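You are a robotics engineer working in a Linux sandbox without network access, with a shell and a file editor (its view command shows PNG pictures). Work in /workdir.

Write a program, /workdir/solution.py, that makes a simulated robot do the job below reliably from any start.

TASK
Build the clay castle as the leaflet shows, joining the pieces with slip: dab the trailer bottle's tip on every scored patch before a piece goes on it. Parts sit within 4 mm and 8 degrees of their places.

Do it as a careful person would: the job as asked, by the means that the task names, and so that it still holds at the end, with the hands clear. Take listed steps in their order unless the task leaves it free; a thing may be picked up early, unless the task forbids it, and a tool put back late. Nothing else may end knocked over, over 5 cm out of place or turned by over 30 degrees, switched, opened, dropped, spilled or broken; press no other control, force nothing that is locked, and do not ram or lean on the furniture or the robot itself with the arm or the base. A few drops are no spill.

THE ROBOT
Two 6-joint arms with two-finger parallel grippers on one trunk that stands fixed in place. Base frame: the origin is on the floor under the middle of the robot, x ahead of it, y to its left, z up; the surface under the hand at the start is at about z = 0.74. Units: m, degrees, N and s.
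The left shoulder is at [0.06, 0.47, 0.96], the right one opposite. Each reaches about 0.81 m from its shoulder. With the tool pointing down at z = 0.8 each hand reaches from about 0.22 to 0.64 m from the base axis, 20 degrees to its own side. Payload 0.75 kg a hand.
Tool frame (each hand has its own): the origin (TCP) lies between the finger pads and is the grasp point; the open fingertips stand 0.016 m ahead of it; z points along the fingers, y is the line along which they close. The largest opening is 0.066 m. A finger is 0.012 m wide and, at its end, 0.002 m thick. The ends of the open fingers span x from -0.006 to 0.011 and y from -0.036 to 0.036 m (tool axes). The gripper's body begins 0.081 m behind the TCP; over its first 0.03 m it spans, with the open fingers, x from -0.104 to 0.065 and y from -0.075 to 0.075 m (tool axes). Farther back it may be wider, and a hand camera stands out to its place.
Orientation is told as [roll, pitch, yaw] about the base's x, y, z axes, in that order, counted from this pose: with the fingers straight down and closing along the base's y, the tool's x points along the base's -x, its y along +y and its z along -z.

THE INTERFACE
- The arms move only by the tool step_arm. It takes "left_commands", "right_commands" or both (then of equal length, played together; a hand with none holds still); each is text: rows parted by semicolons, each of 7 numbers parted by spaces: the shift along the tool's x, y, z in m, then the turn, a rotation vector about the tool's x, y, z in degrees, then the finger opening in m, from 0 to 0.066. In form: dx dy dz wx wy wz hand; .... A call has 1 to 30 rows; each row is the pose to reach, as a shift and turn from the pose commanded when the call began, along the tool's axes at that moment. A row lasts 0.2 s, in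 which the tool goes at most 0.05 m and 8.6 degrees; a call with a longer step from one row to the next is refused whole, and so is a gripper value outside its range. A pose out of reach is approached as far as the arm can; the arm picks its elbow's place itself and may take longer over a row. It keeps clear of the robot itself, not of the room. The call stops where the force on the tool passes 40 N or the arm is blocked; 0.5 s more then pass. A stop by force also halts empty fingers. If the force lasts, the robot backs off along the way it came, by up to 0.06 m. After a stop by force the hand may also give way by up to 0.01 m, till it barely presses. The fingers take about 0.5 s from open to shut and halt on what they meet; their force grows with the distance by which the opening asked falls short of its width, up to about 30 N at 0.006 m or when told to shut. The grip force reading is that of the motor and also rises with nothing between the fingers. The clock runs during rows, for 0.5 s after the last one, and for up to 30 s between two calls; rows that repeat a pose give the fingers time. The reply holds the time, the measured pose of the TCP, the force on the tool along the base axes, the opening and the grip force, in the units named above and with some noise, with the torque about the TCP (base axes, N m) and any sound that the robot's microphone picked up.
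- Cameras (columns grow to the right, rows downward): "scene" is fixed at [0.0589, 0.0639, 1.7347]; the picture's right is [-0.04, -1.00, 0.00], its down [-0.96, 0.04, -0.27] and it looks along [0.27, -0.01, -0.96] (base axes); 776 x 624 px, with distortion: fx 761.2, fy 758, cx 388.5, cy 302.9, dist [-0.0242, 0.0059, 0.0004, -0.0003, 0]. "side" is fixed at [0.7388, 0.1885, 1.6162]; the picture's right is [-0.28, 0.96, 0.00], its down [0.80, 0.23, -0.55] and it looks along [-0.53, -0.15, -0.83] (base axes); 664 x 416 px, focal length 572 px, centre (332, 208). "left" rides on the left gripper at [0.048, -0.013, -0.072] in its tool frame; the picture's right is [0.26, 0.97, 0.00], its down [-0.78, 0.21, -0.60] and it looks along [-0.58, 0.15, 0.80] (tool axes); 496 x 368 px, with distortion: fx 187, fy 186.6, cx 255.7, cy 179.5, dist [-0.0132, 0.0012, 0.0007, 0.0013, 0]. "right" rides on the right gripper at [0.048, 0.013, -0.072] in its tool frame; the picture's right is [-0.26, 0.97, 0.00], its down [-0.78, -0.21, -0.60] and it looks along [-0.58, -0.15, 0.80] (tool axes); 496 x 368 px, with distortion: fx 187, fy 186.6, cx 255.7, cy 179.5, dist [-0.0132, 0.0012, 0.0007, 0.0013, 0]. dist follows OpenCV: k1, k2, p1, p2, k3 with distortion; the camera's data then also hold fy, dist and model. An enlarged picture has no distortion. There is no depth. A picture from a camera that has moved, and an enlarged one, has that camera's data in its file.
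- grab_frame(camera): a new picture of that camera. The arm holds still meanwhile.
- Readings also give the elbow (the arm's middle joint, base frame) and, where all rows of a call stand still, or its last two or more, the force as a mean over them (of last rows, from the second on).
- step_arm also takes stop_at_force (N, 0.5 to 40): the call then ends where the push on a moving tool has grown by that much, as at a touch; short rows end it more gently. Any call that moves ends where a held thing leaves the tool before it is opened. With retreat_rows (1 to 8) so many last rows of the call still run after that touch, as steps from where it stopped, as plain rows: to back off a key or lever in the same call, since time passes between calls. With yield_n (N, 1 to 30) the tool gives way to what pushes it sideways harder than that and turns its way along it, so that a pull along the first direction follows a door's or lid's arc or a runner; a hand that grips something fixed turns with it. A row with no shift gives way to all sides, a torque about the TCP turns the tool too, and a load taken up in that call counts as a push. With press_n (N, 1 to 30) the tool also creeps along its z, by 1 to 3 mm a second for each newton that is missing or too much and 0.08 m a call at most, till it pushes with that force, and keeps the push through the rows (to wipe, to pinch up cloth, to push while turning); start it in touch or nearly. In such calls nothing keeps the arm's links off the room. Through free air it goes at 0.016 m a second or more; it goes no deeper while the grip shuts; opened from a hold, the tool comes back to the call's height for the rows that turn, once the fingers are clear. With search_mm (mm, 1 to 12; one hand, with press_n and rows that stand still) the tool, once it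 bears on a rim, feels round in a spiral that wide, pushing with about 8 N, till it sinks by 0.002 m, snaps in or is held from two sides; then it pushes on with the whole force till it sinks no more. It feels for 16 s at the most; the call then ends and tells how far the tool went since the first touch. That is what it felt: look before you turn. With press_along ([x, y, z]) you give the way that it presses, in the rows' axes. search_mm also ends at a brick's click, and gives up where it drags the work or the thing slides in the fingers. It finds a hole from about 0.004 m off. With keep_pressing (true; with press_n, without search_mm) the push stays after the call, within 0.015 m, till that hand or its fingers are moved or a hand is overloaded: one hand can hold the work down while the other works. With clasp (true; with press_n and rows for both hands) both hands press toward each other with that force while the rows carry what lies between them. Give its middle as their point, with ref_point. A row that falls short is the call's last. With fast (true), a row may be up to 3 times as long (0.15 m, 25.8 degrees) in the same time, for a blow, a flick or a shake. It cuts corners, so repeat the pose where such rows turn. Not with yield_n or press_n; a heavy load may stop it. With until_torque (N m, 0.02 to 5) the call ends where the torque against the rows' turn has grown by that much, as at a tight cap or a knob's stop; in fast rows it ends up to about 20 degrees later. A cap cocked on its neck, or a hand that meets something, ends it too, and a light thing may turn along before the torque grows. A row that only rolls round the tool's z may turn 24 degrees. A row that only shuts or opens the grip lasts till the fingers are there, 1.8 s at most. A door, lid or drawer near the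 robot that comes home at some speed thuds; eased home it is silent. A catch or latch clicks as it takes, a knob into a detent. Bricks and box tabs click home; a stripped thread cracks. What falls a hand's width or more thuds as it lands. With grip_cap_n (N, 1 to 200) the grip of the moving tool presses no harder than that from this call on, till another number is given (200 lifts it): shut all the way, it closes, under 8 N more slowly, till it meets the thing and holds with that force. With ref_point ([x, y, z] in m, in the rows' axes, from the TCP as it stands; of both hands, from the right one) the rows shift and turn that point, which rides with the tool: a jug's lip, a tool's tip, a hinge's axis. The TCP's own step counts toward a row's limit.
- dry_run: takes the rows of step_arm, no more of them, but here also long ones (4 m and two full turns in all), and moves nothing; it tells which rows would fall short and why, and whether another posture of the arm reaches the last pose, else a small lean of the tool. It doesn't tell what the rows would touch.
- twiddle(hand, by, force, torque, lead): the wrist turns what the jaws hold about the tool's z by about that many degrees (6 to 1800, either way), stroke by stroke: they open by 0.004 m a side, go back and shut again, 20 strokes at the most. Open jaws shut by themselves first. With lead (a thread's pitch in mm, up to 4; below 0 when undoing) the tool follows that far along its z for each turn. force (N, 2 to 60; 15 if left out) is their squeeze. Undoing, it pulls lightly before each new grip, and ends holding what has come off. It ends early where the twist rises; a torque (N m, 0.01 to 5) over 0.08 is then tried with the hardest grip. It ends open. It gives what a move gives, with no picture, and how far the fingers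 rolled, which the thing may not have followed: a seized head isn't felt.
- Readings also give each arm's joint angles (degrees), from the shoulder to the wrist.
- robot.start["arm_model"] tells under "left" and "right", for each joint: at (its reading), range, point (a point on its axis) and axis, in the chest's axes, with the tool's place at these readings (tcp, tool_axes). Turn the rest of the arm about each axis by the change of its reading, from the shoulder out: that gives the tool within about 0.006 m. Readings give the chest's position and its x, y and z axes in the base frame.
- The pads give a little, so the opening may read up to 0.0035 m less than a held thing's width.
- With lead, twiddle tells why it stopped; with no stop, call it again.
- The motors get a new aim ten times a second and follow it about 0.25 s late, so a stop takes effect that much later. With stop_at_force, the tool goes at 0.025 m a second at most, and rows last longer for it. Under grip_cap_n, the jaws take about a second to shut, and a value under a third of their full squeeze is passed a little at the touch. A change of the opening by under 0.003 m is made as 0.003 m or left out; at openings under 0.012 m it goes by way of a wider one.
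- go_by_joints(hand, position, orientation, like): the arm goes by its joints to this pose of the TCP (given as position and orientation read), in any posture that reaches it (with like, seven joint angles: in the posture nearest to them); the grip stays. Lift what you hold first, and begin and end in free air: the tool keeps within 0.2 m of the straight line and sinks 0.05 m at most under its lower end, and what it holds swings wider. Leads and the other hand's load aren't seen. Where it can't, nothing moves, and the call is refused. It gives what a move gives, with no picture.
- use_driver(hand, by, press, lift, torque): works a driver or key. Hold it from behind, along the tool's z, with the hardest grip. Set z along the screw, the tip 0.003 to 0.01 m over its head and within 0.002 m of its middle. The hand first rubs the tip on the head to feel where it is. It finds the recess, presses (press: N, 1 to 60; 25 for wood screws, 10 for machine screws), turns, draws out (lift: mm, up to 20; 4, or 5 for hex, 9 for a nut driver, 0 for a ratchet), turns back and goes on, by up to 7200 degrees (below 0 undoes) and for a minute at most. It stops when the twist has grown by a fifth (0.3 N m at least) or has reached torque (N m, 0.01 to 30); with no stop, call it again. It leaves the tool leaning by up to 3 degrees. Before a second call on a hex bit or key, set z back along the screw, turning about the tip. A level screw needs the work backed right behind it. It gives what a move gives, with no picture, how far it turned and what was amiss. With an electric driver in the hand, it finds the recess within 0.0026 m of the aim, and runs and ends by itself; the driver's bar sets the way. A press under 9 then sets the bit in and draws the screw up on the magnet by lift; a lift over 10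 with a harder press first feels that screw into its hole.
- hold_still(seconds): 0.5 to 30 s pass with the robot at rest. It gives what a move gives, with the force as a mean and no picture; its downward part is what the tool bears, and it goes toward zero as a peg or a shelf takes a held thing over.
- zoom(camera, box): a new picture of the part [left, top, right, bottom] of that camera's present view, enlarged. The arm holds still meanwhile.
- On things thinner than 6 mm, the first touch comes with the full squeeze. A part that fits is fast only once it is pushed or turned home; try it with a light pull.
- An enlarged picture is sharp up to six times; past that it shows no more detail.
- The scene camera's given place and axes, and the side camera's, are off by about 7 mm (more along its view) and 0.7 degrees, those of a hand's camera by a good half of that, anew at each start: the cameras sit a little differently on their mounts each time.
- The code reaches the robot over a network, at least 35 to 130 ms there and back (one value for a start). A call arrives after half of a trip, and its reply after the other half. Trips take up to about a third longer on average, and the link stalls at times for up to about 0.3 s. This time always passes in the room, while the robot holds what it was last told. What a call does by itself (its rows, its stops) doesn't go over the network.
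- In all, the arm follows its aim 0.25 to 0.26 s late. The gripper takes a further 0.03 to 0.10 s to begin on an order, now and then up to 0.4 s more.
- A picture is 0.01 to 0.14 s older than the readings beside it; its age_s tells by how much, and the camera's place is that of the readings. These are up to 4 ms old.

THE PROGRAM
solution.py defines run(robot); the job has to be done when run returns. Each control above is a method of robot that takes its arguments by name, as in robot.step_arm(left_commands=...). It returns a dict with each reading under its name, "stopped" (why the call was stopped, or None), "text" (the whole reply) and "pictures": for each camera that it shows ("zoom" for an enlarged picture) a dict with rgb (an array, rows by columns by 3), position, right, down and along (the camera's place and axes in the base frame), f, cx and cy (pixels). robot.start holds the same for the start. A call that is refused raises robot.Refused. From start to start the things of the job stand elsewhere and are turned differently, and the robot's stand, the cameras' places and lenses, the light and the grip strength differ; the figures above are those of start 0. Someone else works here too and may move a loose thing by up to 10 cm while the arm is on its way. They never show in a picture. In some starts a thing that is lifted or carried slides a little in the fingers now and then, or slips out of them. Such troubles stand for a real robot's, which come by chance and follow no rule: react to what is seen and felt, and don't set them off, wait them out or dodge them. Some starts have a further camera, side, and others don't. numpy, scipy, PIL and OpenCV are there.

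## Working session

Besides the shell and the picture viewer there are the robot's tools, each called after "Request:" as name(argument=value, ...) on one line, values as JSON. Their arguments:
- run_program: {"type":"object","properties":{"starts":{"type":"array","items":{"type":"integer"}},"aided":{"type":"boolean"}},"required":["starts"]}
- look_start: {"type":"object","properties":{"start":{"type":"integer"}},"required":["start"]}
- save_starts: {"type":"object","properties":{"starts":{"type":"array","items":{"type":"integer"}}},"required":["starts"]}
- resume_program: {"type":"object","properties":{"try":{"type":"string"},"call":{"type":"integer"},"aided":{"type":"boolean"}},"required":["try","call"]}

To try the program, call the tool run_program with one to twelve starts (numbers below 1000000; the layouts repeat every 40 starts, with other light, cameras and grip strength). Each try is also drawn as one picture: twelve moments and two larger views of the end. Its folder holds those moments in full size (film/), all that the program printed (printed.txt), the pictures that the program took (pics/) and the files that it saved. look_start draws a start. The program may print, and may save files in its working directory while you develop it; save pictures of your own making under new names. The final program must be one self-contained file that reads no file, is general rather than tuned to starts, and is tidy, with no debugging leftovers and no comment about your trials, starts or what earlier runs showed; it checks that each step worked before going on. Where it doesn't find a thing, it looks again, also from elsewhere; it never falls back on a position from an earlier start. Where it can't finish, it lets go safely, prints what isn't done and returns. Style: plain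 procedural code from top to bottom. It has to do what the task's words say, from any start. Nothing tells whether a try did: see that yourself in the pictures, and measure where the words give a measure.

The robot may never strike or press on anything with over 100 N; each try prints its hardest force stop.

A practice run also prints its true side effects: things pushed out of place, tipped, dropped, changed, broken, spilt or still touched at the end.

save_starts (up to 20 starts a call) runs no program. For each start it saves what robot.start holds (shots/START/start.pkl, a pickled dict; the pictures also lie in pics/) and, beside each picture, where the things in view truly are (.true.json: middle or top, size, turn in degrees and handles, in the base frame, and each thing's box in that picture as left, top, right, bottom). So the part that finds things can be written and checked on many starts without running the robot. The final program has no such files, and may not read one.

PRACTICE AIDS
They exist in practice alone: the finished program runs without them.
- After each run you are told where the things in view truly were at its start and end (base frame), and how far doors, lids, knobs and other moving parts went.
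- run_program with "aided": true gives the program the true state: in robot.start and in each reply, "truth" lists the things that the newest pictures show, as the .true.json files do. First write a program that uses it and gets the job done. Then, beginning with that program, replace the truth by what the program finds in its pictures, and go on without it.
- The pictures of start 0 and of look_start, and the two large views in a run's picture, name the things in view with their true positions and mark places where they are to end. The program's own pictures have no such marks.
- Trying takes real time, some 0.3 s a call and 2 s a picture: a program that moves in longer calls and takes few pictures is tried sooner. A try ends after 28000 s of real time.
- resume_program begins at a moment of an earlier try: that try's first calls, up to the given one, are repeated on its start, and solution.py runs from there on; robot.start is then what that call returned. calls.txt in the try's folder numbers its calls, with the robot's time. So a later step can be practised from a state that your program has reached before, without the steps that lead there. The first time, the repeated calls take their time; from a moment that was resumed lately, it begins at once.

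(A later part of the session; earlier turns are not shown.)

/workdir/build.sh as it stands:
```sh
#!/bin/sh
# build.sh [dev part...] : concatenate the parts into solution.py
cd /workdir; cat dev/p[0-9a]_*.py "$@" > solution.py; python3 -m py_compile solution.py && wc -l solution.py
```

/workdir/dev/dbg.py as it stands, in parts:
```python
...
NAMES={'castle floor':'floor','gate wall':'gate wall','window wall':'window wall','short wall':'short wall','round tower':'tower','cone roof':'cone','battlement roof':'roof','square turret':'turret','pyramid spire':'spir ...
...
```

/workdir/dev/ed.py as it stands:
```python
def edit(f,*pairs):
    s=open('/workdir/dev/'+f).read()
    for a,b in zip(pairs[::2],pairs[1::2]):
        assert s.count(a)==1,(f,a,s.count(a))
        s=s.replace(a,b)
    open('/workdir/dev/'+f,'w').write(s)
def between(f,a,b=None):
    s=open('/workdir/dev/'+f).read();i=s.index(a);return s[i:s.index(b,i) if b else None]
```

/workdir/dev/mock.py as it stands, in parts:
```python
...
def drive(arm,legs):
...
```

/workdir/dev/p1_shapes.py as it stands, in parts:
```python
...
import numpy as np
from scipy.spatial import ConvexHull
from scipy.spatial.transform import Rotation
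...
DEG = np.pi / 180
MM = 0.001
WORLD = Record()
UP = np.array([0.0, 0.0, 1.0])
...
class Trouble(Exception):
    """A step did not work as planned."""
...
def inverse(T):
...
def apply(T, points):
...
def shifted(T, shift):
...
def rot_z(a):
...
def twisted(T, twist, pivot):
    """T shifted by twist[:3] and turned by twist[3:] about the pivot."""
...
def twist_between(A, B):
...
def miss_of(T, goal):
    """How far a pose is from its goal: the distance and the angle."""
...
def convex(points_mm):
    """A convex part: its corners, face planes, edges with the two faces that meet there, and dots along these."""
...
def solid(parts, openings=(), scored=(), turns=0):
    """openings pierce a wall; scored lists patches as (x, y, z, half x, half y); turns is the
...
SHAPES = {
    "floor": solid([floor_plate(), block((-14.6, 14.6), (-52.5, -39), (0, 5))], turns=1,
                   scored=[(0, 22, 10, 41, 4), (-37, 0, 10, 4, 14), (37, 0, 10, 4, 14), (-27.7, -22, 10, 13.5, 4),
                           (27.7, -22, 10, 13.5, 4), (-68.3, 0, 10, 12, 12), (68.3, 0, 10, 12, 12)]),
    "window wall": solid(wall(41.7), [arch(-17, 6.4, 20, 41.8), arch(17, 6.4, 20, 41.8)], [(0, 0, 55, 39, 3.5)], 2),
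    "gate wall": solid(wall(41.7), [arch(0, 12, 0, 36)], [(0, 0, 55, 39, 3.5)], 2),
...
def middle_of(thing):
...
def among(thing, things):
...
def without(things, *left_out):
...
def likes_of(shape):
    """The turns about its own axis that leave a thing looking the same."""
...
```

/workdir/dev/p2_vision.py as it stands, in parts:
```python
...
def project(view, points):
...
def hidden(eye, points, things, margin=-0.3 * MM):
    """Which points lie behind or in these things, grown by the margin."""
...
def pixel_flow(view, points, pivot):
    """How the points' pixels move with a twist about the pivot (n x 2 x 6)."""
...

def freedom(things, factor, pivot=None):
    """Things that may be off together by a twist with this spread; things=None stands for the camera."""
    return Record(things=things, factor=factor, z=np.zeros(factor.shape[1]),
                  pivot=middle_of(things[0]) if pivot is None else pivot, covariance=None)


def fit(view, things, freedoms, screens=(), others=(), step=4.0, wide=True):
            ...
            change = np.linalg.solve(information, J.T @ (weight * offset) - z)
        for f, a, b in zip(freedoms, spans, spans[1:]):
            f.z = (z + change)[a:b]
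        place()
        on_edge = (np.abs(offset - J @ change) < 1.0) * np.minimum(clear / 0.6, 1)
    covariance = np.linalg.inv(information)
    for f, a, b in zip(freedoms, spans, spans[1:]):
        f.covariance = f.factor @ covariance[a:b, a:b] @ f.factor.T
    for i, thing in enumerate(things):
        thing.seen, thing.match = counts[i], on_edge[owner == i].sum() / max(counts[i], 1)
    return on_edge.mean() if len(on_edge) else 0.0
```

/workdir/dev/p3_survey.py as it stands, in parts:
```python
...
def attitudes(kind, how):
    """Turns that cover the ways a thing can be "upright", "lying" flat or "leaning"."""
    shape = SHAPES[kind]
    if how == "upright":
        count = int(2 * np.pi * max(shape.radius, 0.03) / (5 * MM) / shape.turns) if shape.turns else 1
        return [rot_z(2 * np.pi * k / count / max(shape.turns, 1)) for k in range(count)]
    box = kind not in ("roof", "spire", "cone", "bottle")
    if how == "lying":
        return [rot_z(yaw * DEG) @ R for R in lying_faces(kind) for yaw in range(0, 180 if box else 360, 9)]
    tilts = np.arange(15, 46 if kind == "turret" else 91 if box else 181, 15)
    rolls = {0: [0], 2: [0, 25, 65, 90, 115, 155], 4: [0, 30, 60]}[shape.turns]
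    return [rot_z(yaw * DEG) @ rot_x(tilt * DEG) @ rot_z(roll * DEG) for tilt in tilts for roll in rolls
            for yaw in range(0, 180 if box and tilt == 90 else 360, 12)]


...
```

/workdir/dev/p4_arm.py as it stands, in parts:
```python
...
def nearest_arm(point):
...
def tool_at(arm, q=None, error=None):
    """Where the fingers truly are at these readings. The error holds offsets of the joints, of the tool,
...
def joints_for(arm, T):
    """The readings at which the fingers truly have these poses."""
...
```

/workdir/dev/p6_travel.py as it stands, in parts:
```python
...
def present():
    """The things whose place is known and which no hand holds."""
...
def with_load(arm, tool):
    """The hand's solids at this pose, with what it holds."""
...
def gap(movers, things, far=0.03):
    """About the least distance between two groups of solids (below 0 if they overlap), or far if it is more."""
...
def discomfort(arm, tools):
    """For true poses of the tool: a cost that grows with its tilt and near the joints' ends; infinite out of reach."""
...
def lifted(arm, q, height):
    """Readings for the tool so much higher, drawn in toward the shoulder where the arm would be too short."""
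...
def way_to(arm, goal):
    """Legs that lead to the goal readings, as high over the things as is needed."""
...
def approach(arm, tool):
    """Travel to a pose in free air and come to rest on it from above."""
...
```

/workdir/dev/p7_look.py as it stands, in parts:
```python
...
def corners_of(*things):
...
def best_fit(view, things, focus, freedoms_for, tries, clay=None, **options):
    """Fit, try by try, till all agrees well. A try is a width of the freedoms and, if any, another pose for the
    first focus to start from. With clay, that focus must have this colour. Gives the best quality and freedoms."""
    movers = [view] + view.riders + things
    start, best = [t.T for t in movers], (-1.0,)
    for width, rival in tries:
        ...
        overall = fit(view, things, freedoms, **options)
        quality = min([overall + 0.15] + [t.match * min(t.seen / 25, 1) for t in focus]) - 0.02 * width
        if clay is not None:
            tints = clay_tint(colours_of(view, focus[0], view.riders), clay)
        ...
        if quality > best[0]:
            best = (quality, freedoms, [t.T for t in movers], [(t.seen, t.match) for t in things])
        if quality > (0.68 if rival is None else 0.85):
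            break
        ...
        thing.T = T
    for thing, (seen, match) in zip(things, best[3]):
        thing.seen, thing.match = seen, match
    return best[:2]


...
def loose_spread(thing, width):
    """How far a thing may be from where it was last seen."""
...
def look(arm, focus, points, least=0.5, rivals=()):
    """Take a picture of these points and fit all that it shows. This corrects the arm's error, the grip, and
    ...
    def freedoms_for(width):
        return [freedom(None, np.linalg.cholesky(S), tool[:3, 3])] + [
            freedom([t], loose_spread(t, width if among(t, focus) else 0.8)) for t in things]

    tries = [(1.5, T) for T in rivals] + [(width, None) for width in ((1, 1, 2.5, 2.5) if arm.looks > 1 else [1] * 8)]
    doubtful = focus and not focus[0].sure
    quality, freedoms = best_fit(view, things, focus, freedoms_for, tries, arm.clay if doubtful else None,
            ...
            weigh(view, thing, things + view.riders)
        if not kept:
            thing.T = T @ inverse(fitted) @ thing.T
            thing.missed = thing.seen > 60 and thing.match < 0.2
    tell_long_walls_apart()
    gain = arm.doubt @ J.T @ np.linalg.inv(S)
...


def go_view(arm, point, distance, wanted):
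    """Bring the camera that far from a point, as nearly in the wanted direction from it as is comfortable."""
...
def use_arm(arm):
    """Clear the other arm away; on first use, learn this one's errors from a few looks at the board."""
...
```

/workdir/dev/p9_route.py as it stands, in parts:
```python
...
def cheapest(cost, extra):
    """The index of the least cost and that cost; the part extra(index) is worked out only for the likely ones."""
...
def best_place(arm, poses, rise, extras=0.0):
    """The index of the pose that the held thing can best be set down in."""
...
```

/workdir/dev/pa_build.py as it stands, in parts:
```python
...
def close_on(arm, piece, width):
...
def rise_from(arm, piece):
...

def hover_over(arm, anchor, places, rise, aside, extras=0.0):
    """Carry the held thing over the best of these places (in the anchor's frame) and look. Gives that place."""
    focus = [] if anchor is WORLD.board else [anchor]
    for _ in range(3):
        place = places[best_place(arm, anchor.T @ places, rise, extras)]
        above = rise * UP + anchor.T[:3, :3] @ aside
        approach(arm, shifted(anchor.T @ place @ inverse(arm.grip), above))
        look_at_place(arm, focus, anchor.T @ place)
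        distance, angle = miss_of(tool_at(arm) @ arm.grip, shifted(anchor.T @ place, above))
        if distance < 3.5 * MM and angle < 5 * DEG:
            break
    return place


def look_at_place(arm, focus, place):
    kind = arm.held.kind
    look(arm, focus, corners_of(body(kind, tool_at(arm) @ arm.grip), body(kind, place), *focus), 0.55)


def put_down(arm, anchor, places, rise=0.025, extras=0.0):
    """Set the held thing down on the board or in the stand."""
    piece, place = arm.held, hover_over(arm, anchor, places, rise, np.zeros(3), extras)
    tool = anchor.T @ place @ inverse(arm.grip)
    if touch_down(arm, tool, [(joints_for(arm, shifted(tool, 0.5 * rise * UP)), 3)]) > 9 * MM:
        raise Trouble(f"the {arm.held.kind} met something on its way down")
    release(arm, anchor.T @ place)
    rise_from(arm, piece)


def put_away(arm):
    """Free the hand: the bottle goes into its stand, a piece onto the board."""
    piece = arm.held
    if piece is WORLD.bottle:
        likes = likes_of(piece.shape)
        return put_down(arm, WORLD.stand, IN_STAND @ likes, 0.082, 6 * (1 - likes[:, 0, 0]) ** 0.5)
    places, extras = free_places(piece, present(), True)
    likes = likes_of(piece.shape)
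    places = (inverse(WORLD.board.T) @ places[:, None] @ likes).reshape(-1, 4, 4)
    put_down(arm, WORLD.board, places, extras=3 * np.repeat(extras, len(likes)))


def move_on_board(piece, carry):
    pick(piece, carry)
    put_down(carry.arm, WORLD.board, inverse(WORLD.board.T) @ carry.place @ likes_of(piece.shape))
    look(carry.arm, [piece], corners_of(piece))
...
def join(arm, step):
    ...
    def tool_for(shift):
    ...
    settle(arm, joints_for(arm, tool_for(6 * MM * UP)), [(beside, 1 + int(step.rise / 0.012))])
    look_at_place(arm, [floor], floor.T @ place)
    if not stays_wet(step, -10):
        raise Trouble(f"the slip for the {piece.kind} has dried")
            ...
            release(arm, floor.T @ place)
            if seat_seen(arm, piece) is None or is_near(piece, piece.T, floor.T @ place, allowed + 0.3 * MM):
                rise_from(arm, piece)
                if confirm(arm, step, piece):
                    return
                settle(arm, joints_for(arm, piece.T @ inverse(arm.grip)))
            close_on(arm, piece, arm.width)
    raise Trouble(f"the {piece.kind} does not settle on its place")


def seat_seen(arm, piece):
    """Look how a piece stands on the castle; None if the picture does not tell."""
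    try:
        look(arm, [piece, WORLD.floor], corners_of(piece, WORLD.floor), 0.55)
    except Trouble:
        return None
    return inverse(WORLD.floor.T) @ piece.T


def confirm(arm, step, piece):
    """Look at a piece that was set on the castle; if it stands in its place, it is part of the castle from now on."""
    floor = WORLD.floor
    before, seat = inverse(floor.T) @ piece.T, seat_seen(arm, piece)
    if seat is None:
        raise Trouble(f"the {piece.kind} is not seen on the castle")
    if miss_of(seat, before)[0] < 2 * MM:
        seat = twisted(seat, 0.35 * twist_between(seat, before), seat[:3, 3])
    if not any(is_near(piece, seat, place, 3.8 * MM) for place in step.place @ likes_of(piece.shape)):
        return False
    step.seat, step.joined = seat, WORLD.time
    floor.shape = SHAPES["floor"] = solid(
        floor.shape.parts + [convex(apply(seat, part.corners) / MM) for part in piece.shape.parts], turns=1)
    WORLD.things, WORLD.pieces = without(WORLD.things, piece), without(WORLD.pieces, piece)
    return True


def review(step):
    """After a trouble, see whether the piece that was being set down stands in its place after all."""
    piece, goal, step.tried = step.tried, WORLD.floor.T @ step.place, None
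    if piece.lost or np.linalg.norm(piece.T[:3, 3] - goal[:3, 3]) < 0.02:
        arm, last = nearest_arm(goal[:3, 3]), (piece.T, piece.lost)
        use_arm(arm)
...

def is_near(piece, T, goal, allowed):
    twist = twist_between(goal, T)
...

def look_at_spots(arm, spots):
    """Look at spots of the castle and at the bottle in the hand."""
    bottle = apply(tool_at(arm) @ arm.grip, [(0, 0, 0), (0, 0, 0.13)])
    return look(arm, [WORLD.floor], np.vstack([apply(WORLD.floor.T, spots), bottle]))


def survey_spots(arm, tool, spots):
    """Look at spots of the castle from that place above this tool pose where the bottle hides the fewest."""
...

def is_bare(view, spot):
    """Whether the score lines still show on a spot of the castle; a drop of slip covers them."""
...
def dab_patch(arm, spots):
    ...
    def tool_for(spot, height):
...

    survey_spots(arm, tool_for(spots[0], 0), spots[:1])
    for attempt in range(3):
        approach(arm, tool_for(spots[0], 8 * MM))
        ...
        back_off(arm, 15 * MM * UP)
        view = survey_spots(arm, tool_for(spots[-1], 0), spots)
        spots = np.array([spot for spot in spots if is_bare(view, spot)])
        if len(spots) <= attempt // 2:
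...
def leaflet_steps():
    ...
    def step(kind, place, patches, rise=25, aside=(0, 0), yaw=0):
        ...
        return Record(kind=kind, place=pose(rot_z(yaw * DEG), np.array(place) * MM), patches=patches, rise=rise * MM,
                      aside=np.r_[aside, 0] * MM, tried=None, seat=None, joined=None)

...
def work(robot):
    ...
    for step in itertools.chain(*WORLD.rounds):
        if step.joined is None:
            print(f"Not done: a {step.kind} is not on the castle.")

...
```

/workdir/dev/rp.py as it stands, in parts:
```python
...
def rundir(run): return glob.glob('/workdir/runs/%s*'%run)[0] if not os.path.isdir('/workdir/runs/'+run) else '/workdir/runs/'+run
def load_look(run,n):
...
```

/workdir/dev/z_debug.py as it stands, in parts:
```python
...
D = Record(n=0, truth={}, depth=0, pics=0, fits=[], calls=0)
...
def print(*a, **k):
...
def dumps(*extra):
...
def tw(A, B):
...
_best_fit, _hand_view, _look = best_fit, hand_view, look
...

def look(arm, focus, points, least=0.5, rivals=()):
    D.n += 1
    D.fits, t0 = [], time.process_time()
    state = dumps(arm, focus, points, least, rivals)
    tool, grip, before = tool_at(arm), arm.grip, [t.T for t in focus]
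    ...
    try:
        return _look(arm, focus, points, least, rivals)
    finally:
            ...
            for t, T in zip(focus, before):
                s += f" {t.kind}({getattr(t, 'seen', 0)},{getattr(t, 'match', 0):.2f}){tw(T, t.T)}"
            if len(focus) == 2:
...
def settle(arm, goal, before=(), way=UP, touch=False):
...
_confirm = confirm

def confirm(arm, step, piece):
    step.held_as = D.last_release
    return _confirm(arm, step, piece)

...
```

```bash
cd /workdir && python3 - <<'E'
import sys; sys.path.insert(0,'dev')
from ed import *
edit('p2_vision.py','''    for i, thing in enumerate(things):
        thing.seen, thing.match = counts[i], on_edge[owner == i].sum() / max(counts[i], 1)
''','''    for i, thing in enumerate(things):
        own = owner == i
        thing.seen, thing.match = counts[i], on_edge[own].sum() / max(counts[i], 1)
        thing.firm = firmness(view, points[own], normals[own], on_edge[own])
''')
edit('p2_vision.py','''def freedom(things''','''def firmness(view, points, normals, on_edge):
    """The share of edge points that lie on an edge, among those that fix the worst fixed level direction."""
    pull = np.einsum("ni,nik->nk", normals, pixel_flow(view, points, view.T[:3, 3])[:, :, :2])
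    pull *= ((points - view.T[:3, 3]) @ view.T[:3, 2] / view.f)[:, None]
    return eigvalsh(pull.T @ (pull * on_edge[:, None]), pull.T @ pull + 5 * np.eye(2))[0]


def freedom(things''')
edit('p1_shapes.py','from scipy.spatial import','from scipy.linalg import eigvalsh\nfrom scipy.spatial import')
edit('p7_look.py','[(t.seen, t.match) for t in things])','[(t.seen, t.match, t.firm) for t in things])','''    for thing, (seen, match) in zip(things, best[3]):
        thing.seen, thing.match = seen, match
''','''    for thing, marks in zip(things, best[3]):
        thing.seen, thing.match, thing.firm = marks
''')
E
./build.sh
cat > /tmp/firm.py <<'E'
exec(open('/workdir/dev/rp.py').read())
np.set_printoptions(precision=1)
def tv(thing,ref,truth):
    def centre(t):
        c = corners_of(t) if t.kind != "floor" else apply(t.T, [[0, -.0065, .005]])
        return (c.min(0) + c.max(0)) / 2
    got=[]
    for t in (thing,ref):
        c=[np.array(x["centre"]) for x in truth if NAMES.get(x["name"])==t.kind]
        if not c: return np.full(3,np.nan)
        got.append(min(c,key=lambda p:np.linalg.norm(p-centre(t)))-centre(t))
    return (got[0]-got[1])/MM
for run in sys.argv[1:]:
    for f in sorted(glob.glob(rundir(run)+'/L*.pkl')):
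        n=int(f[-7:-4]);args,truth=load_look(run,n);arm,focus=args[:2]
        if not among(WORLD.floor,focus): continue
        try: look(*args)
        except Trouble as t: print(run,n,t);continue
        if arm.held is not None: arm.held.T=tool_at(arm)@arm.grip
        o=arm.held or (focus[0] if len(focus)==2 else None)
        e=tv(o,WORLD.floor,truth)[:2] if o else np.zeros(2)
        print(run,n,'held' if arm.held else 'free',o.kind if o else '-','| floor %d %.2f firm %.2f |'%(WORLD.floor.seen,WORLD.floor.match,WORLD.floor.firm),'%d %.2f firm %.2f'%(o.seen,o.match,o.firm) if o else '','err %.1f'%np.linalg.norm(e),flush=True)
E
export OMP_NUM_THREADS=1; (python3 /tmp/firm.py 032_start40 032_start45 > /tmp/f1.txt & python3 /tmp/firm.py 032_start47 032_start53 > /tmp/f2.txt; wait); cat /tmp/f1.txt /tmp/f2.txt > /tmp/f.txt; python3 - <<'E'
import re,collections,numpy as np
g=collections.defaultdict(list)
for l in open('/tmp/f.txt'):
    m=re.match(r'(\S+) (\d+) (\w+) (.*) \| floor (\d+) (\S+) firm (\S+) \| (\d+) (\S+) firm (\S+) err (\S+)',l)
    if m:
        g[m[3],m[4]].append([float(m[i]) for i in (7,10,11)])
        if float(m[11])>3.0 or float(m[7])<0.3: print(l.strip())
for k,v in sorted(g.items()):
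    v=np.array(v);print(k,len(v),'floor firm',np.percentile(v[:,0],[0,10,50]).round(2),'thing firm',np.percentile(v[:,1],[0,10,50]).round(2),'err',np.nanpercentile(v[:,2],[50,90,100]).round(1))
E
```

```text
2230 solution.py
032_start40 18 held bottle | floor 126 0.98 firm 0.80 | 262 0.87 firm 0.81 err 4.8
032_start40 19 held bottle | floor 127 0.98 firm 0.79 | 275 0.86 firm 0.77 err 4.4
032_start40 20 held bottle | floor 112 0.98 firm 0.82 | 215 0.84 firm 0.76 err 4.6
032_start40 21 held bottle | floor 103 0.93 firm 0.81 | 275 0.82 firm 0.74 err 4.7
032_start40 22 held bottle | floor 89 0.94 firm 0.74 | 225 0.89 firm 0.79 err 3.9
032_start40 26 held bottle | floor 116 0.72 firm 0.45 | 253 0.83 firm 0.75 err 5.1
032_start40 27 held bottle | floor 124 0.71 firm 0.45 | 270 0.81 firm 0.71 err 5.3
032_start40 28 held bottle | floor 83 0.93 firm 0.70 | 255 0.85 firm 0.79 err 3.7
032_start40 29 held bottle | floor 124 0.78 firm 0.60 | 278 0.88 firm 0.80 err 4.3
032_start40 30 held bottle | floor 113 0.84 firm 0.62 | 260 0.86 firm 0.79 err 3.6
032_start40 31 held bottle | floor 191 0.77 firm 0.61 | 258 0.86 firm 0.78 err 4.8
032_start40 32 held bottle | floor 201 0.77 firm 0.68 | 265 0.89 firm 0.82 err 4.5
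032_start40 33 held bottle | floor 191 0.77 firm 0.47 | 234 0.88 firm 0.83 err 4.1
032_start40 74 held bottle | floor 313 0.81 firm 0.75 | 260 0.85 firm 0.75 err 4.9
032_start40 75 held bottle | floor 317 0.84 firm 0.78 | 278 0.84 firm 0.74 err 4.8
032_start40 76 held bottle | floor 259 0.80 firm 0.74 | 214 0.80 firm 0.70 err 4.9
032_start40 95 held bottle | floor 183 0.55 firm 0.48 | 270 0.82 firm 0.74 err 4.4
032_start40 96 held bottle | floor 166 0.52 firm 0.37 | 270 0.85 firm 0.79 err 4.6
032_start40 97 held bottle | floor 175 0.65 firm 0.55 | 260 0.87 firm 0.77 err 8.7
032_start40 102 held turret | floor 332 0.68 firm 0.64 | 183 0.92 firm 0.86 err 3.3
032_start40 103 held turret | floor 368 0.68 firm 0.63 | 188 0.89 firm 0.75 err 4.2
032_start40 104 free turret | floor 472 0.73 firm 0.70 | 138 0.75 firm 0.71 err 3.8
032_start40 105 free turret | floor 474 0.70 firm 0.67 | 110 0.93 firm 0.82 err 3.7
032_start40 109 held bottle | floor 244 0.69 firm 0.65 | 258 0.86 firm 0.80 err 8.2
032_start40 110 held bottle | floor 216 0.70 firm 0.60 | 266 0.86 firm 0.76 err 7.6
032_start40 111 held bottle | floor 274 0.70 firm 0.64 | 238 0.91 firm 0.79 err 8.4
032_start40 112 held bottle | floor 377 0.64 firm 0.51 | 256 0.77 firm 0.66 err 4.3
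032_start40 113 held bottle | floor 324 0.63 firm 0.52 | 253 0.89 firm 0.79 err 3.8
032_start40 114 held bottle | floor 348 0.64 firm 0.57 | 237 0.86 firm 0.78 err 3.6
032_start40 115 held bottle | floor 209 0.58 firm 0.34 | 257 0.87 firm 0.77 err 11.7
032_start40 116 held bottle | floor 309 0.55 firm 0.37 | 256 0.91 firm 0.85 err 10.9
032_start40 117 held bottle | floor 223 0.57 firm 0.34 | 243 0.83 firm 0.75 err 11.7
032_start40 122 held spire | floor 641 0.58 firm 0.49 | 199 0.90 firm 0.79 err 4.3
032_start40 123 held spire | floor 624 0.59 firm 0.48 | 197 0.86 firm 0.67 err 4.3
032_start40 124 held spire | floor 656 0.56 firm 0.43 | 199 0.89 firm 0.80 err 4.2
032_start40 125 free spire | floor 694 0.58 firm 0.44 | 155 0.83 firm 0.65 err 3.7
032_start40 126 free spire | floor 585 0.59 firm 0.51 | 139 0.93 firm 0.79 err 3.7
032_start40 133 free tower | floor 436 0.66 firm 0.57 | 124 0.62 firm 0.63 err 3.7
032_start40 134 free tower | floor 482 0.70 firm 0.58 | 105 0.83 firm 0.68 err 4.3
032_start40 137 held tower | floor 234 0.70 firm 0.60 | 228 0.76 firm 0.60 err 4.6
032_start40 138 held tower | floor 241 0.67 firm 0.63 | 226 0.75 firm 0.60 err 3.1
032_start40 139 held tower | floor 302 0.64 firm 0.59 | 148 0.83 firm 0.71 err 3.5
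032_start40 140 free tower | floor 437 0.57 firm 0.46 | 119 0.56 firm 0.40 err 3.4
032_start40 141 free tower | floor 423 0.56 firm 0.47 | 116 0.52 firm 0.38 err 3.5
032_start40 142 free tower | floor 424 0.60 firm 0.48 | 115 0.58 firm 0.41 err 3.8
032_start40 143 free tower | floor 495 0.71 firm 0.66 | 93 0.63 firm 0.52 err 3.9
032_start45 16 held bottle | floor 99 0.95 firm 0.51 | 282 0.92 firm 0.86 err 3.2
032_start45 17 held bottle | floor 99 0.93 firm 0.52 | 298 0.92 firm 0.86 err 3.2
032_start45 18 held bottle | floor 103 1.00 firm 0.70 | 252 0.85 firm 0.78 err 4.7
032_start45 19 held bottle | floor 88 0.94 firm 0.44 | 282 0.92 firm 0.84 err 4.9
032_start45 20 held bottle | floor 92 0.95 firm 0.41 | 276 0.94 firm 0.88 err 4.5
032_start45 21 held bottle | floor 88 0.95 firm 0.59 | 284 0.94 firm 0.88 err 5.2
032_start45 22 held bottle | floor 77 1.00 firm 0.59 | 270 0.94 firm 0.86 err 4.3
032_start45 23 held bottle | floor 89 1.00 firm 0.77 | 268 0.93 firm 0.83 err 3.8
032_start45 24 held bottle | floor 88 1.00 firm 0.74 | 278 0.94 firm 0.86 err 5.2
032_start45 25 held bottle | floor 81 0.94 firm 0.36 | 266 0.92 firm 0.87 err 4.2
032_start45 27 held bottle | floor 100 0.95 firm 0.49 | 266 0.92 firm 0.85 err 6.1
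032_start45 28 held bottle | floor 89 1.00 firm 0.77 | 265 0.95 firm 0.86 err 4.9
032_start45 29 held bottle | floor 92 0.99 firm 0.75 | 274 0.89 firm 0.79 err 5.1
032_start45 30 held bottle | floor 68 1.00 firm 0.64 | 266 0.94 firm 0.82 err 4.8
032_start45 33 held window wall | floor 161 0.87 firm 0.46 | 331 0.77 firm 0.49 err 3.9
032_start45 65 held bottle | floor 264 0.82 firm 0.77 | 288 0.91 firm 0.84 err 4.2
032_start45 66 held bottle | floor 272 0.85 firm 0.82 | 297 0.91 firm 0.85 err 4.7
032_start45 67 held bottle | floor 256 0.80 firm 0.74 | 267 0.87 firm 0.77 err 5.3
032_start45 68 held bottle | floor 260 0.90 firm 0.73 | 294 0.93 firm 0.86 err 4.6
032_start45 69 held bottle | floor 224 0.92 firm 0.77 | 296 0.93 firm 0.86 err 4.6
032_start45 70 held bottle | floor 224 0.88 firm 0.80 | 267 0.84 firm 0.70 err 4.6
032_start45 74 held roof | floor 13 1.00 firm 0.00 | 558 0.87 firm 0.82 err 0.5
032_start45 75 held roof | floor 13 1.00 firm 0.00 | 558 0.87 firm 0.83 err 0.6
032_start45 81 held bottle | floor 88 0.92 firm 0.64 | 290 0.90 firm 0.82 err 3.9
032_start45 82 held bottle | floor 101 0.86 firm 0.55 | 289 0.89 firm 0.82 err 3.7
032_start45 83 held bottle | floor 147 0.89 firm 0.72 | 268 0.88 firm 0.82 err 4.4
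032_start47 16 held bottle | floor 120 1.00 firm 0.87 | 262 0.94 firm 0.88 err 4.8
032_start47 17 held bottle | floor 181 0.99 firm 0.75 | 232 0.88 firm 0.79 err 4.8
032_start47 18 held bottle | floor 119 0.98 firm 0.69 | 273 0.90 firm 0.81 err 4.8
032_start47 19 held bottle | floor 91 1.00 firm 0.83 | 268 0.90 firm 0.80 err 4.2
032_start47 20 held bottle | floor 116 0.99 firm 0.83 | 261 0.92 firm 0.82 err 4.0
032_start47 21 held bottle | floor 112 1.00 firm 0.88 | 263 0.91 firm 0.81 err 3.6
032_start47 22 held bottle | floor 100 1.00 firm 0.75 | 267 0.93 firm 0.86 err 4.8
032_start47 23 held bottle | floor 107 1.00 firm 0.72 | 256 0.91 firm 0.84 err 4.8
032_start47 24 held bottle | floor 104 0.99 firm 0.67 | 266 0.90 firm 0.80 err 4.3
032_start47 25 held bottle | floor 87 1.00 firm 0.86 | 269 0.91 firm 0.83 err 3.4
032_start47 26 held bottle | floor 113 1.00 firm 0.86 | 238 0.91 firm 0.82 err 3.4
032_start47 27 held bottle | floor 115 1.00 firm 0.90 | 271 0.89 firm 0.80 err 5.0
032_start47 28 held bottle | floor 113 0.95 firm 0.69 | 269 0.90 firm 0.79 err 4.5
032_start47 29 held bottle | floor 122 0.95 firm 0.68 | 246 0.91 firm 0.84 err 3.8
032_start47 30 held bottle | floor 111 1.00 firm 0.78 | 269 0.89 firm 0.82 err 4.8
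032_start47 40 free window wall | floor 124 1.00 firm 0.92 | 106 0.61 firm 0.05 err 11.4
032_start47 41 free window wall | floor 151 1.00 firm 0.92 | 122 0.68 firm 0.07 err 10.3
032_start47 72 held bottle | floor 244 0.82 firm 0.67 | 263 0.93 firm 0.85 err 5.6
032_start47 73 held bottle | floor 224 0.81 firm 0.69 | 279 0.89 firm 0.78 err 5.3
032_start47 74 held bottle | floor 271 0.86 firm 0.83 | 235 0.91 firm 0.76 err 3.8
032_start47 75 held bottle | floor 263 0.83 firm 0.72 | 272 0.94 firm 0.87 err 4.8
032_start47 76 held bottle | floor 283 0.80 firm 0.68 | 276 0.89 firm 0.82 err 4.9
032_start47 77 held bottle | floor 236 0.88 firm 0.84 | 235 0.93 firm 0.84 err 5.5
032_start47 78 held bottle | floor 218 0.80 firm 0.63 | 270 0.94 firm 0.86 err 4.1
032_start47 79 held bottle | floor 215 0.83 firm 0.78 | 264 0.92 firm 0.85 err 4.7
032_start47 82 held roof | floor 21 1.00 firm 0.01 | 629 0.75 firm 0.64 err 0.3
032_start47 83 held roof | floor 28 1.00 firm 0.16 | 629 0.78 firm 0.68 err 0.5
032_start47 90 held bottle | floor 160 0.88 firm 0.77 | 265 0.91 firm 0.80 err 5.4
032_start47 91 held bottle | floor 186 0.83 firm 0.77 | 260 0.92 firm 0.83 err 4.3
032_start47 92 held bottle | floor 166 0.88 firm 0.81 | 246 0.92 firm 0.83 err 4.8
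032_start47 107 held bottle | floor 223 0.78 firm 0.70 | 263 0.90 firm 0.82 err 5.8
032_start47 108 held bottle | floor 259 0.80 firm 0.64 | 258 0.89 firm 0.78 err 5.9
032_start47 109 held bottle | floor 239 0.80 firm 0.72 | 251 0.90 firm 0.79 err 4.4
032_start47 110 held bottle | floor 78 0.91 firm 0.78 | 265 0.89 firm 0.78 err 8.9
032_start47 111 held bottle | floor 136 0.77 firm 0.60 | 274 0.90 firm 0.81 err 7.5
032_start47 112 held bottle | floor 190 0.89 firm 0.84 | 277 0.89 firm 0.78 err 10.0
032_start47 113 held bottle | floor 83 0.93 firm 0.56 | 266 0.92 firm 0.83 err 4.7
032_start47 114 held bottle | floor 89 0.87 firm 0.48 | 267 0.91 firm 0.83 err 3.9
032_start47 115 held bottle | floor 133 0.87 firm 0.57 | 262 0.91 firm 0.80 err 3.9
032_start47 145 held bottle | floor 211 0.80 firm 0.72 | 278 0.92 firm 0.84 err 5.1
032_start47 146 held bottle | floor 241 0.80 firm 0.67 | 254 0.94 firm 0.87 err 5.4
032_start47 147 held bottle | floor 199 0.80 firm 0.57 | 263 0.92 firm 0.84 err 4.9
032_start53 17 held bottle | floor 155 1.00 firm 0.86 | 256 0.90 firm 0.83 err 5.3
032_start53 18 held bottle | floor 184 1.00 firm 0.84 | 223 0.89 firm 0.77 err 5.3
032_start53 19 held bottle | floor 173 0.97 firm 0.59 | 262 0.91 firm 0.84 err 4.6
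032_start53 20 held bottle | floor 98 1.00 firm 0.84 | 264 0.92 firm 0.85 err 4.6
032_start53 21 held bottle | floor 112 1.00 firm 0.85 | 253 0.92 firm 0.85 err 4.4
032_start53 22 held bottle | floor 107 1.00 firm 0.84 | 263 0.90 firm 0.83 err 4.6
032_start53 23 held bottle | floor 123 1.00 firm 0.80 | 264 0.92 firm 0.84 err 4.2
032_start53 24 held bottle | floor 137 1.00 firm 0.81 | 245 0.93 firm 0.82 err 4.5
032_start53 25 held bottle | floor 179 1.00 firm 0.84 | 265 0.92 firm 0.83 err 4.6
032_start53 26 held bottle | floor 99 1.00 firm 0.89 | 265 0.92 firm 0.86 err 4.3
032_start53 27 held bottle | floor 121 0.99 firm 0.88 | 246 0.95 firm 0.89 err 4.4
032_start53 28 held bottle | floor 121 1.00 firm 0.91 | 265 0.91 firm 0.84 err 4.6
032_start53 29 held bottle | floor 125 0.96 firm 0.71 | 265 0.90 firm 0.83 err 4.3
032_start53 30 held bottle | floor 130 0.99 firm 0.77 | 244 0.93 firm 0.84 err 4.3
032_start53 31 held bottle | floor 127 1.00 firm 0.78 | 265 0.94 firm 0.89 err 4.5
032_start53 70 held bottle | floor 395 0.83 firm 0.73 | 255 0.89 firm 0.80 err 4.6
032_start53 71 held bottle | floor 407 0.83 firm 0.70 | 271 0.90 firm 0.81 err 4.6
032_start53 72 held bottle | floor 366 0.87 firm 0.75 | 224 0.94 firm 0.85 err 5.0
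032_start53 73 held bottle | floor 201 0.88 firm 0.82 | 259 0.92 firm 0.85 err 4.3
032_start53 74 held bottle | floor 331 0.86 firm 0.80 | 224 0.94 firm 0.88 err 4.7
032_start53 75 held bottle | floor 423 0.80 firm 0.74 | 268 0.91 firm 0.82 err 5.2
032_start53 87 held bottle | floor 118 0.62 firm 0.56 | 270 0.96 firm 0.88 err 3.3
032_start53 88 held bottle | floor 139 0.62 firm 0.51 | 249 0.95 firm 0.88 err 4.9
032_start53 92 held turret | floor 276 0.62 firm 0.54 | 175 0.81 firm 0.55 err 5.7
032_start53 93 held turret | floor 293 0.64 firm 0.56 | 176 0.78 firm 0.61 err 5.1
032_start53 94 held turret | floor 331 0.65 firm 0.60 | 169 0.77 firm 0.57 err 4.9
032_start53 95 free turret | floor 379 0.67 firm 0.60 | 124 0.69 firm 0.57 err 5.0
032_start53 96 free turret | floor 380 0.64 firm 0.57 | 130 0.75 firm 0.52 err 5.1
032_start53 97 free turret | floor 363 0.64 firm 0.57 | 130 0.75 firm 0.65 err 5.5
032_start53 98 free turret | floor 370 0.65 firm 0.58 | 95 0.66 firm 0.57 err 5.4
032_start53 108 held bottle | floor 123 0.61 firm 0.49 | 270 0.93 firm 0.86 err 13.5
032_start53 109 held bottle | floor 171 0.60 firm 0.52 | 253 0.94 firm 0.86 err 10.9
032_start53 110 held bottle | floor 165 0.65 firm 0.52 | 250 0.95 firm 0.88 err 12.4
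032_start53 124 free tower | floor 430 0.68 firm 0.53 | 114 0.54 firm 0.24 err 4.5
032_start53 125 free tower | floor 464 0.66 firm 0.46 | 106 0.52 firm 0.32 err 3.2
032_start53 141 held bottle | floor 106 0.61 firm 0.53 | 266 0.96 firm 0.90 err 4.3
032_start53 142 held bottle | floor 133 0.50 firm 0.45 | 268 0.95 firm 0.89 err 3.8
032_start53 143 held bottle | floor 105 0.52 firm 0.38 | 241 0.98 firm 0.91 err 3.5
032_start53 144 held bottle | floor 321 0.76 firm 0.61 | 260 0.94 firm 0.88 err 3.9
032_start53 145 held bottle | floor 320 0.77 firm 0.58 | 244 0.97 firm 0.91 err 3.7
032_start53 146 held bottle | floor 275 0.79 firm 0.63 | 257 0.94 firm 0.88 err 6.0
032_start53 149 held cone | floor 384 0.57 firm 0.41 | 115 0.90 firm 0.76 err 3.5
032_start53 150 held cone | floor 368 0.60 firm 0.47 | 109 0.94 firm 0.84 err 3.9
032_start53 151 held cone | floor 257 0.63 firm 0.54 | 78 0.96 firm 0.81 err 3.9
('free', 'cone') 10 floor firm [0.47 0.49 0.64] thing firm [0.55 0.58 0.66] err [1.2 2.2 3. ]
('free', 'gate wall') 8 floor firm [0.36 0.48 0.64] thing firm [0.46 0.47 0.69] err [0.7 1.  1.1]
('free', 'roof') 8 floor firm [0.41 0.46 0.64] thing firm [0.55 0.55 0.64] err [0.5 1.1 2. ]
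('free', 'short wall') 23 floor firm [0.55 0.63 0.75] thing firm [0.29 0.47 0.59] err [0.7 1.3 2. ]
('free', 'spire') 6 floor firm [0.44 0.48 0.56] thing firm [0.65 0.65 0.76] err [1.9 3.7 3.7]
('free', 'tower') 16 floor firm [0.43 0.46 0.56] thing firm [0.24 0.28 0.52] err [2.7 4.1 4.5]
('free', 'turret') 10 floor firm [0.35 0.47 0.59] thing firm [0.52 0.56 0.65] err [3.8 5.4 5.5]
('free', 'window wall') 14 floor firm [0.5  0.53 0.68] thing firm [0.05 0.2  0.64] err [ 0.7  7.7 11.4]
('held', 'bottle') 149 floor firm [0.34 0.48 0.7 ] thing firm [0.57 0.75 0.82] err [ 4.5  5.9 13.5]
('held', 'cone') 10 floor firm [0.41 0.46 0.75] thing firm [0.61 0.66 0.77] err [1.7 3.9 3.9]
('held', 'gate wall') 11 floor firm [0.44 0.48 0.61] thing firm [0.66 0.66 0.76] err [0.8 1.2 1.3]
('held', 'roof') 9 floor firm [0.   0.   0.34] thing firm [0.56 0.58 0.67] err [0.5 0.7 1. ]
('held', 'short wall') 20 floor firm [0.61 0.65 0.76] thing firm [0.54 0.58 0.66] err [0.9 1.9 2.1]
('held', 'spire') 7 floor firm [0.43 0.46 0.56] thing firm [0.67 0.72 0.8 ] err [1.4 4.3 4.3]
('held', 'tower') 14 floor firm [0.54 0.56 0.62] thing firm [0.6  0.62 0.68] err [2.  3.4 4.6]
('held', 'turret') 10 floor firm [0.33 0.34 0.58] thing firm [0.55 0.57 0.71] err [2.5 5.2 5.7]
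('held', 'window wall') 11 floor firm [0.42 0.46 0.61] thing firm [0.49 0.51 0.69] err [1.1 1.6 3.9]
```

```bash
cd /workdir && cp -r dev dev_bak_2 && python3 - <<'E'
import sys; sys.path.insert(0,'dev')
from ed import *
edit('p3_survey.py','''    tilts = np.arange(15, 46 if kind == "turret" else 91 if box else 181, 15)''','''    tilts = np.arange(15, 1 + (45 if kind == "turret" else 90 if box else 135 if kind in ("spire", "cone") else 180), 15)''')
edit('p7_look.py','''        quality = min([overall + 0.15] + [t.match * min(t.seen / 25, 1) for t in focus]) - 0.02 * width
''','''        quality = min([overall + 0.15] + [min(t.match * min(t.seen / 25, 1), t.firm + 0.3) for t in focus])
        quality -= 0.02 * width
''',
'''def look(arm, focus, points, least=0.5, rivals=()):
    """Take a picture of these points and fit all that it shows. This corrects the arm's error, the grip, and
    the poses of the things in focus."""''','''def look(arm, focus, points, least=0.5, rivals=(), widest=2.5):
    """Take a picture of these points and fit all that it shows. This corrects the arm's error, the grip, and
    the poses of the things in focus. Out of focus, the castle's floor is the steadiest mark."""''',
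'''            freedom([t], loose_spread(t, width if among(t, focus) else 0.8)) for t in things]

    tries = [(1.5, T) for T in rivals] + [(width, None) for width in ((1, 1, 2.5, 2.5) if arm.looks > 1 else [1] * 8)]
''','''            freedom([t], loose_spread(t, width if among(t, focus) else 0.35 if t is WORLD.floor else 0.8))
            for t in things]

    tries = [(1.5, T) for T in rivals] + [(w, None) for w in ((1, 1, widest, widest) if arm.looks > 1 else [1] * 8)]
''',
'''        if not kept:
            thing.T = T @ inverse(fitted) @ thing.T
            thing.missed = thing.seen > 60 and thing.match < 0.2
''','''        if not kept and thing is not WORLD.floor:
            thing.T = T @ inverse(fitted) @ thing.T
        thing.missed = thing.seen > 60 and thing.match < 0.2
''')
edit('pa_build.py',between('pa_build.py','def hover_over','def put_down'),'''def hover_over(arm, anchor, places, rise, aside, extras=0.0):
    """Carry the held thing over the best of these places (in the anchor's frame) and look. Gives that place."""
    for attempt in range(3):
        place = places[best_place(arm, anchor.T @ places, rise, extras)]
        above = rise * UP + anchor.T[:3, :3] @ aside
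        if anchor is WORLD.floor and attempt == 0:
            view_castle(arm, shifted(anchor.T @ place @ inverse(arm.grip), above - 0.02 * UP))
        approach(arm, shifted(anchor.T @ place @ inverse(arm.grip), above))
        look_at_place(arm, anchor, place)
        distance, angle = miss_of(tool_at(arm) @ arm.grip, shifted(anchor.T @ place, above))
        if distance < 3.5 * MM and angle < 5 * DEG:
            break
    return place


def held_corners(arm):
    return apply(tool_at(arm) @ arm.grip, arm.held.shape.corners)


def look_at_place(arm, anchor, place):
    points = [held_corners(arm), apply(anchor.T @ place, arm.held.shape.corners)]
    points += [corners_of(anchor)] * (anchor is not WORLD.board)
    look(arm, [anchor] * (anchor is WORLD.stand), np.vstack(points), 0.55)
    if anchor.missed:
        raise Trouble(f"the {anchor.kind} seems to have moved")


def go_over(arm, tool, spots):
    """Go to a place above this tool pose from which the camera shows the most of these spots of the castle."""
    points, things = apply(WORLD.floor.T, spots), present() + WORLD.fixtures
    shifts = np.array(list(itertools.product(range(-60, 61, 15), range(-60, 61, 15), (25, 50, 80)))) * MM
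    tools = np.array([shifted(tool, shift) for shift in shifts])

    def hindrance(i):
        arm.lens.T, hand = tools[i] @ arm.mount, with_load(arm, tools[i])
        eye, pixels = arm.lens.T[:3, 3], project(arm.lens, points)
        unseen = hidden(eye, points, hand, 6 * MM) | hidden(eye, points + 2 * MM * UP, things)
        unseen |= ((pixels < 25) | (pixels > arm.lens.size - 25)).any(1)
        return unseen.sum() if gap(hand, things) > 9 * MM else np.inf

    best, total = cheapest(np.linalg.norm(shifts, axis=1) / 0.06 + 0.2 * discomfort(arm, tools), hindrance)
    goal = joints_for(arm, tools[best]) if total < np.inf else lifted(arm, joints_for(arm, tool), 0.03)
    drive(arm, way_to(arm, goal) + [(goal, 3), (goal, 1)])


def view_castle(arm, tool):
    """Measure the castle's pose from a place above this tool pose where the floor's rim shows well."""
    go_over(arm, tool, np.array([(x, y, 9) for x in (-95, 95) for y in (-30, 0, 30)]) * MM)
    look(arm, [WORLD.floor], np.vstack([held_corners(arm), corners_of(WORLD.floor)]), 0.55)


''',
'''    look_at_place(arm, [floor], floor.T @ place)
''','''    look_at_place(arm, floor, place)
''',
between('pa_build.py','def look_at_spots','def is_bare'),'''def look_at_spots(arm, spots):
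    """Look at spots of the castle and at the bottle in the hand."""
    return look(arm, [], np.vstack([apply(WORLD.floor.T, spots), held_corners(arm)]))


''',
'''    survey_spots(arm, tool_for(spots[0], 0), spots[:1])
''','''    view_castle(arm, tool_for(spots[0], 0))
''',
'''        view = survey_spots(arm, tool_for(spots[-1], 0), spots)
''','''        go_over(arm, tool_for(spots[-1], 0), spots)
        view = look_at_spots(arm, spots)
''',
between('pa_build.py','''            if seat_seen(arm, piece) is None or is_near''','def is_near'),'''            if seat_seen(arm, piece) is None or is_near(piece, piece.T, floor.T @ place, allowed + 0.3 * MM):
                rise_from(arm, piece)
                if confirm(arm, step, piece, 3.8 * MM):
                    return
                settle(arm, joints_for(arm, piece.T @ inverse(arm.grip)))
            close_on(arm, piece, arm.width)
    raise Trouble(f"the {piece.kind} does not settle on its place")


def seat_seen(arm, piece, widest=1.0):
    """Look how a piece stands on the castle; None if the picture does not tell."""
    try:
        look(arm, [piece, WORLD.floor], corners_of(piece, WORLD.floor), 0.55, widest=widest)
    except Trouble:
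        return None
    return inverse(WORLD.floor.T) @ piece.T


def is_seated(step, piece, seat, allowed):
    return any(is_near(piece, seat, place, allowed) for place in step.place @ likes_of(piece.shape))


def confirm(arm, step, piece, allowed):
    """Look at a piece that was set on the castle; if it stands in its place, it is part of the castle from now on."""
    floor = WORLD.floor
    before, seat = inverse(floor.T) @ piece.T, seat_seen(arm, piece)
    if seat is None:
        raise Trouble(f"the {piece.kind} is not seen on the castle")
    if miss_of(seat, before)[0] < 2 * MM:
        seat = twisted(seat, 0.35 * twist_between(seat, before), seat[:3, 3])
    if not is_seated(step, piece, seat, allowed):
        return False
    step.seat, step.joined, step.good = seat, WORLD.time, is_seated(step, piece, seat, 4.2 * MM)
    floor.shape = SHAPES["floor"] = solid(
        floor.shape.parts + [convex(apply(seat, part.corners) / MM) for part in piece.shape.parts], turns=1)
    WORLD.things, WORLD.pieces = without(WORLD.things, piece), without(WORLD.pieces, piece)
    return True


def review(step):
    """After a trouble, see whether the piece that was being set down stands on its patch; then its slip has set."""
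    piece, goal, step.tried = step.tried, WORLD.floor.T @ step.place, None
    if piece.lost or np.linalg.norm(piece.T[:3, 3] - goal[:3, 3]) < 0.02:
        arm, last = nearest_arm(goal[:3, 3]), (piece.T, piece.lost)
        use_arm(arm)
        for turn in (0, 50, -50):
            outward = rot_z(turn * DEG) @ np.where(step.place[:2, 3].any(), np.sign(step.place[:3, 3]), -1) * [1, 1, 0]
            piece.T, piece.lost = WORLD.floor.T @ step.place, False
            go_view(arm, middle_of(piece), 0.17, UP + 0.6 * WORLD.floor.T[:3, :3] @ outward)
            if seat_seen(arm, piece, 2.5) is not None and confirm(arm, step, piece, 8 * MM):
                return
        piece.T, piece.lost = last


''',
'''            move_on_board(piece, carry)
    raise Trouble(f"no grasp''','''            move_on_board(piece, carry)
    piece.lost = True
    raise Trouble(f"no grasp''',
'tried=None, seat=None, joined=None)','tried=None, seat=None, joined=None, good=False)',
'''        if step.joined is None:
            print(f"Not done: a {step.kind} is not on the castle.")''','''        if not step.good:
            print(f"Not done: a {step.kind} {'sits off its place' if step.joined else 'is not on the castle'}.")''')
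edit('z_debug.py','def look(arm, focus, points, least=0.5, rivals=()):','def look(arm, focus, points, least=0.5, rivals=(), widest=2.5):',
'state = dumps(arm, focus, points, least, rivals)','state = dumps(arm, focus, points, least, rivals, widest)',
'return _look(arm, focus, points, least, rivals)','return _look(arm, focus, points, least, rivals, widest)',
'''{getattr(t, 'match', 0):.2f}){tw(T, t.T)}"''','''{getattr(t, 'match', 0):.2f},{getattr(t, 'firm', 0):.2f}){tw(T, t.T)}"''',
'''def confirm(arm, step, piece):
    step.held_as = D.last_release
    return _confirm(arm, step, piece)''','''def confirm(arm, step, piece, allowed):
    step.held_as = D.last_release
    return _confirm(arm, step, piece, allowed)''')
E
./build.sh; cat dev/mock.py
```

```text
2253 solution.py
exec(open('/workdir/dev/dbg.py').read())
import traceback
TA=json.load(open('/workdir/truth_all.json'))
MOUNT={'right':pose(Rotation.from_matrix([[-.2563,-.7753,-.5772],[.9666,-.2058,-.1528],[0,-.5971,.8022]]).as_matrix(),(.0483,.0129,-.0723))}
M=Record();FLOOR0=SHAPES["floor"]
class Rob:
    class Refused(Exception): pass
    def hold_still(s,seconds): WORLD.time+=seconds;M.waited+=seconds;return None
def take_readings(r):
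    if r is not None:
        WORLD.time=0
        for arm in WORLD.arms: arm.q=joints_of(arm,read_pose(r,arm));arm.opening=.066
def drive(arm,legs):
    if not min(joint_room(g) for g,_ in legs)>-5*DEG: raise Trouble('cannot reach '+str([(g/DEG).round() for g,_ in legs]))
    last=arm.q
    for goal,rows in legs:
        tw=twist_between(links(arm,last)[2],links(arm,goal)[2])
        rows=max(rows,int(max(np.linalg.norm(tw[:3])/0.04,np.linalg.norm(tw[3:])/(7.5*DEG),np.abs(goal-last).max()/(7.5*DEG)))+1)
        WORLD.time+=.2*rows
        if WORLD.leaflet is not None:
          for q in steps_between(arm,last,goal):
            for t in present()+[WORLD.leaflet]:
                g=gap(with_load(arm,tool_at(arm,q)),[t],.001)
                if g<-0.0032 and not(arm.held is WORLD.bottle and t is WORLD.stand): M.hits.add('%s/%s'%(t.kind,arm.held.kind if arm.held else '-'))
        last=goal
    WORLD.time+=.6;arm.q=last;arm.parked=False
def set_fingers(arm,o):
    arm.asked=float(np.clip(o,0,WIDEST));arm.opening=o if o else M.width;WORLD.time+=1.2
def send(*a): WORLD.time+=.7
def is_bare(*a): return False
def find_fingers(arm): return True
def look(arm,focus,points,least=.5,rivals=()):
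    WORLD.time+=.8;arm.looks+=1;M.looks+=1
    for t in focus: t.known=True
def touch_down(arm,tool,before=()):
    settle(arm,joints_for(arm,tool),before,touch=True);return 0
_pick=pick
def pick(piece,c):
    M.width=c.width;M.log.append('%s:%s%s %.0f'%(c.arm.name[0],piece.kind[:3],'~'*int(c.span>c.width),tilt_of(piece.T@c.grasp@pose(TOOL_DOWN))/DEG));_pick(piece,c)
_release=release
def release(arm,place):
    M.log[-1]+='>%.0f'%(tilt_of(tool_at(arm)@pose(TOOL_DOWN))/DEG)
    if arm.held is WORLD.bottle: M.log[-1]='B%.0f/%.0f'%(np.arccos(-arm.grip[2,2])/DEG,np.linalg.norm(arm.grip[:3,3])*1000)
    _release(arm,place)
_join=join
def join(arm,step):
    M.age=max(M.age,WORLD.time+12-min(p.dabbed for p in step.patches));_join(arm,step);M.log[-1]+='*'
_route=route
def route(*a):
    t=time.time();r=_route(*a);M.route=max(M.route,time.time()-t);M.cost=max(M.cost,r.cost if r else 0);WORLD.time+=time.time()-t;return r
_bc=bottle_carry
def bottle_carry(*a):
    t=time.time();r=_bc(*a);M.route=max(M.route,time.time()-t);WORLD.time+=time.time()-t;return r
def find_things():
    for arm in WORLD.arms: park(arm)
    if WORLD.leaflet is not None: return
    TB=truth_bodies(TA[str(M.s)],True)
    if not any(t.kind=='stand' for t in TB): raise KeyError('no stand')
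    st=[t for t in TB if t.kind=='stand'][0]
    WORLD.board=([t for t in TB if t.kind=='board']+[body('board',pose(rot_z(-90*DEG),(st.c[0]-.03,st.c[1]+.285,TABLE_Z)))])[0];WORLD.leaflet=body('leaflet',WORLD.board.T@pose(None,(0.025,0.1535,0)));WORLD.fixtures+=[WORLD.board,WORLD.leaflet]
    det=[body(k,T) for k,T,fl in pickle.load(open('/tmp/det%d.pkl'%M.s,'rb'))[2]] if os.path.exists('/tmp/det%d.pkl'%M.s) else []
    for t in WORLD.things:
        c=[b for b in TB if b.kind==t.kind]
        if not c: print(M.s,'no',t.kind);continue
        b=c[0];TB=without(TB,b);T=b.T
        if b.tilt>=3:
            d=[x for x in det if x.kind==t.kind]
            R=min(d,key=lambda x:np.linalg.norm(middle_of(x)-b.c)).T[:3,:3] if d else T[:3,:3]@rot_x(b.tilt*DEG)
            if abs(np.arccos(R[2,2])/DEG-b.tilt)>abs(180-np.arccos(R[2,2])/DEG-b.tilt): R=R@rot_x(np.pi)
            if t.kind=='turret' and abs(np.arccos(R[2,2])/DEG-b.tilt)>20: R=R@rot_x(np.pi/2)
            T=pose(R,b.c-R@t.shape.middle);T[2,3]+=max(0,TABLE_Z-((T[2,:3]@t.shape.corners.T).min()+T[2,3]))
        t.T=T;t.lost=False;t.flat=b.tilt<3;t.sure=t.flat;t.rivals=[];t.known=True
def mock(s):
    SHAPES['floor']=FLOOR0
    M.s=s;M.log=[];M.hits=set();M.age=M.route=M.cost=M.looks=M.waited=0;t0=time.time()
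    r=Rob();r.start=pickle.load(open('/workdir/shots/%d/start.pkl'%s,'rb'))
    try: run(r)
    except Exception: traceback.print_exc()
    print('== %d: %.0fs looks %d age %.0f cpu %.0f route %.1fs cost %.1f hits %s\n   %s'%(s,WORLD.time,M.looks,M.age,time.time()-t0,M.route,M.cost,M.hits,' '.join(M.log) if len(sys.argv)>1 else len(M.log)),flush=True)
if __name__=='__main__':
    from multiprocessing import Pool
    Pool(2).map(mock,[int(a) for a in sys.argv[1:]] or range(40),1)
```

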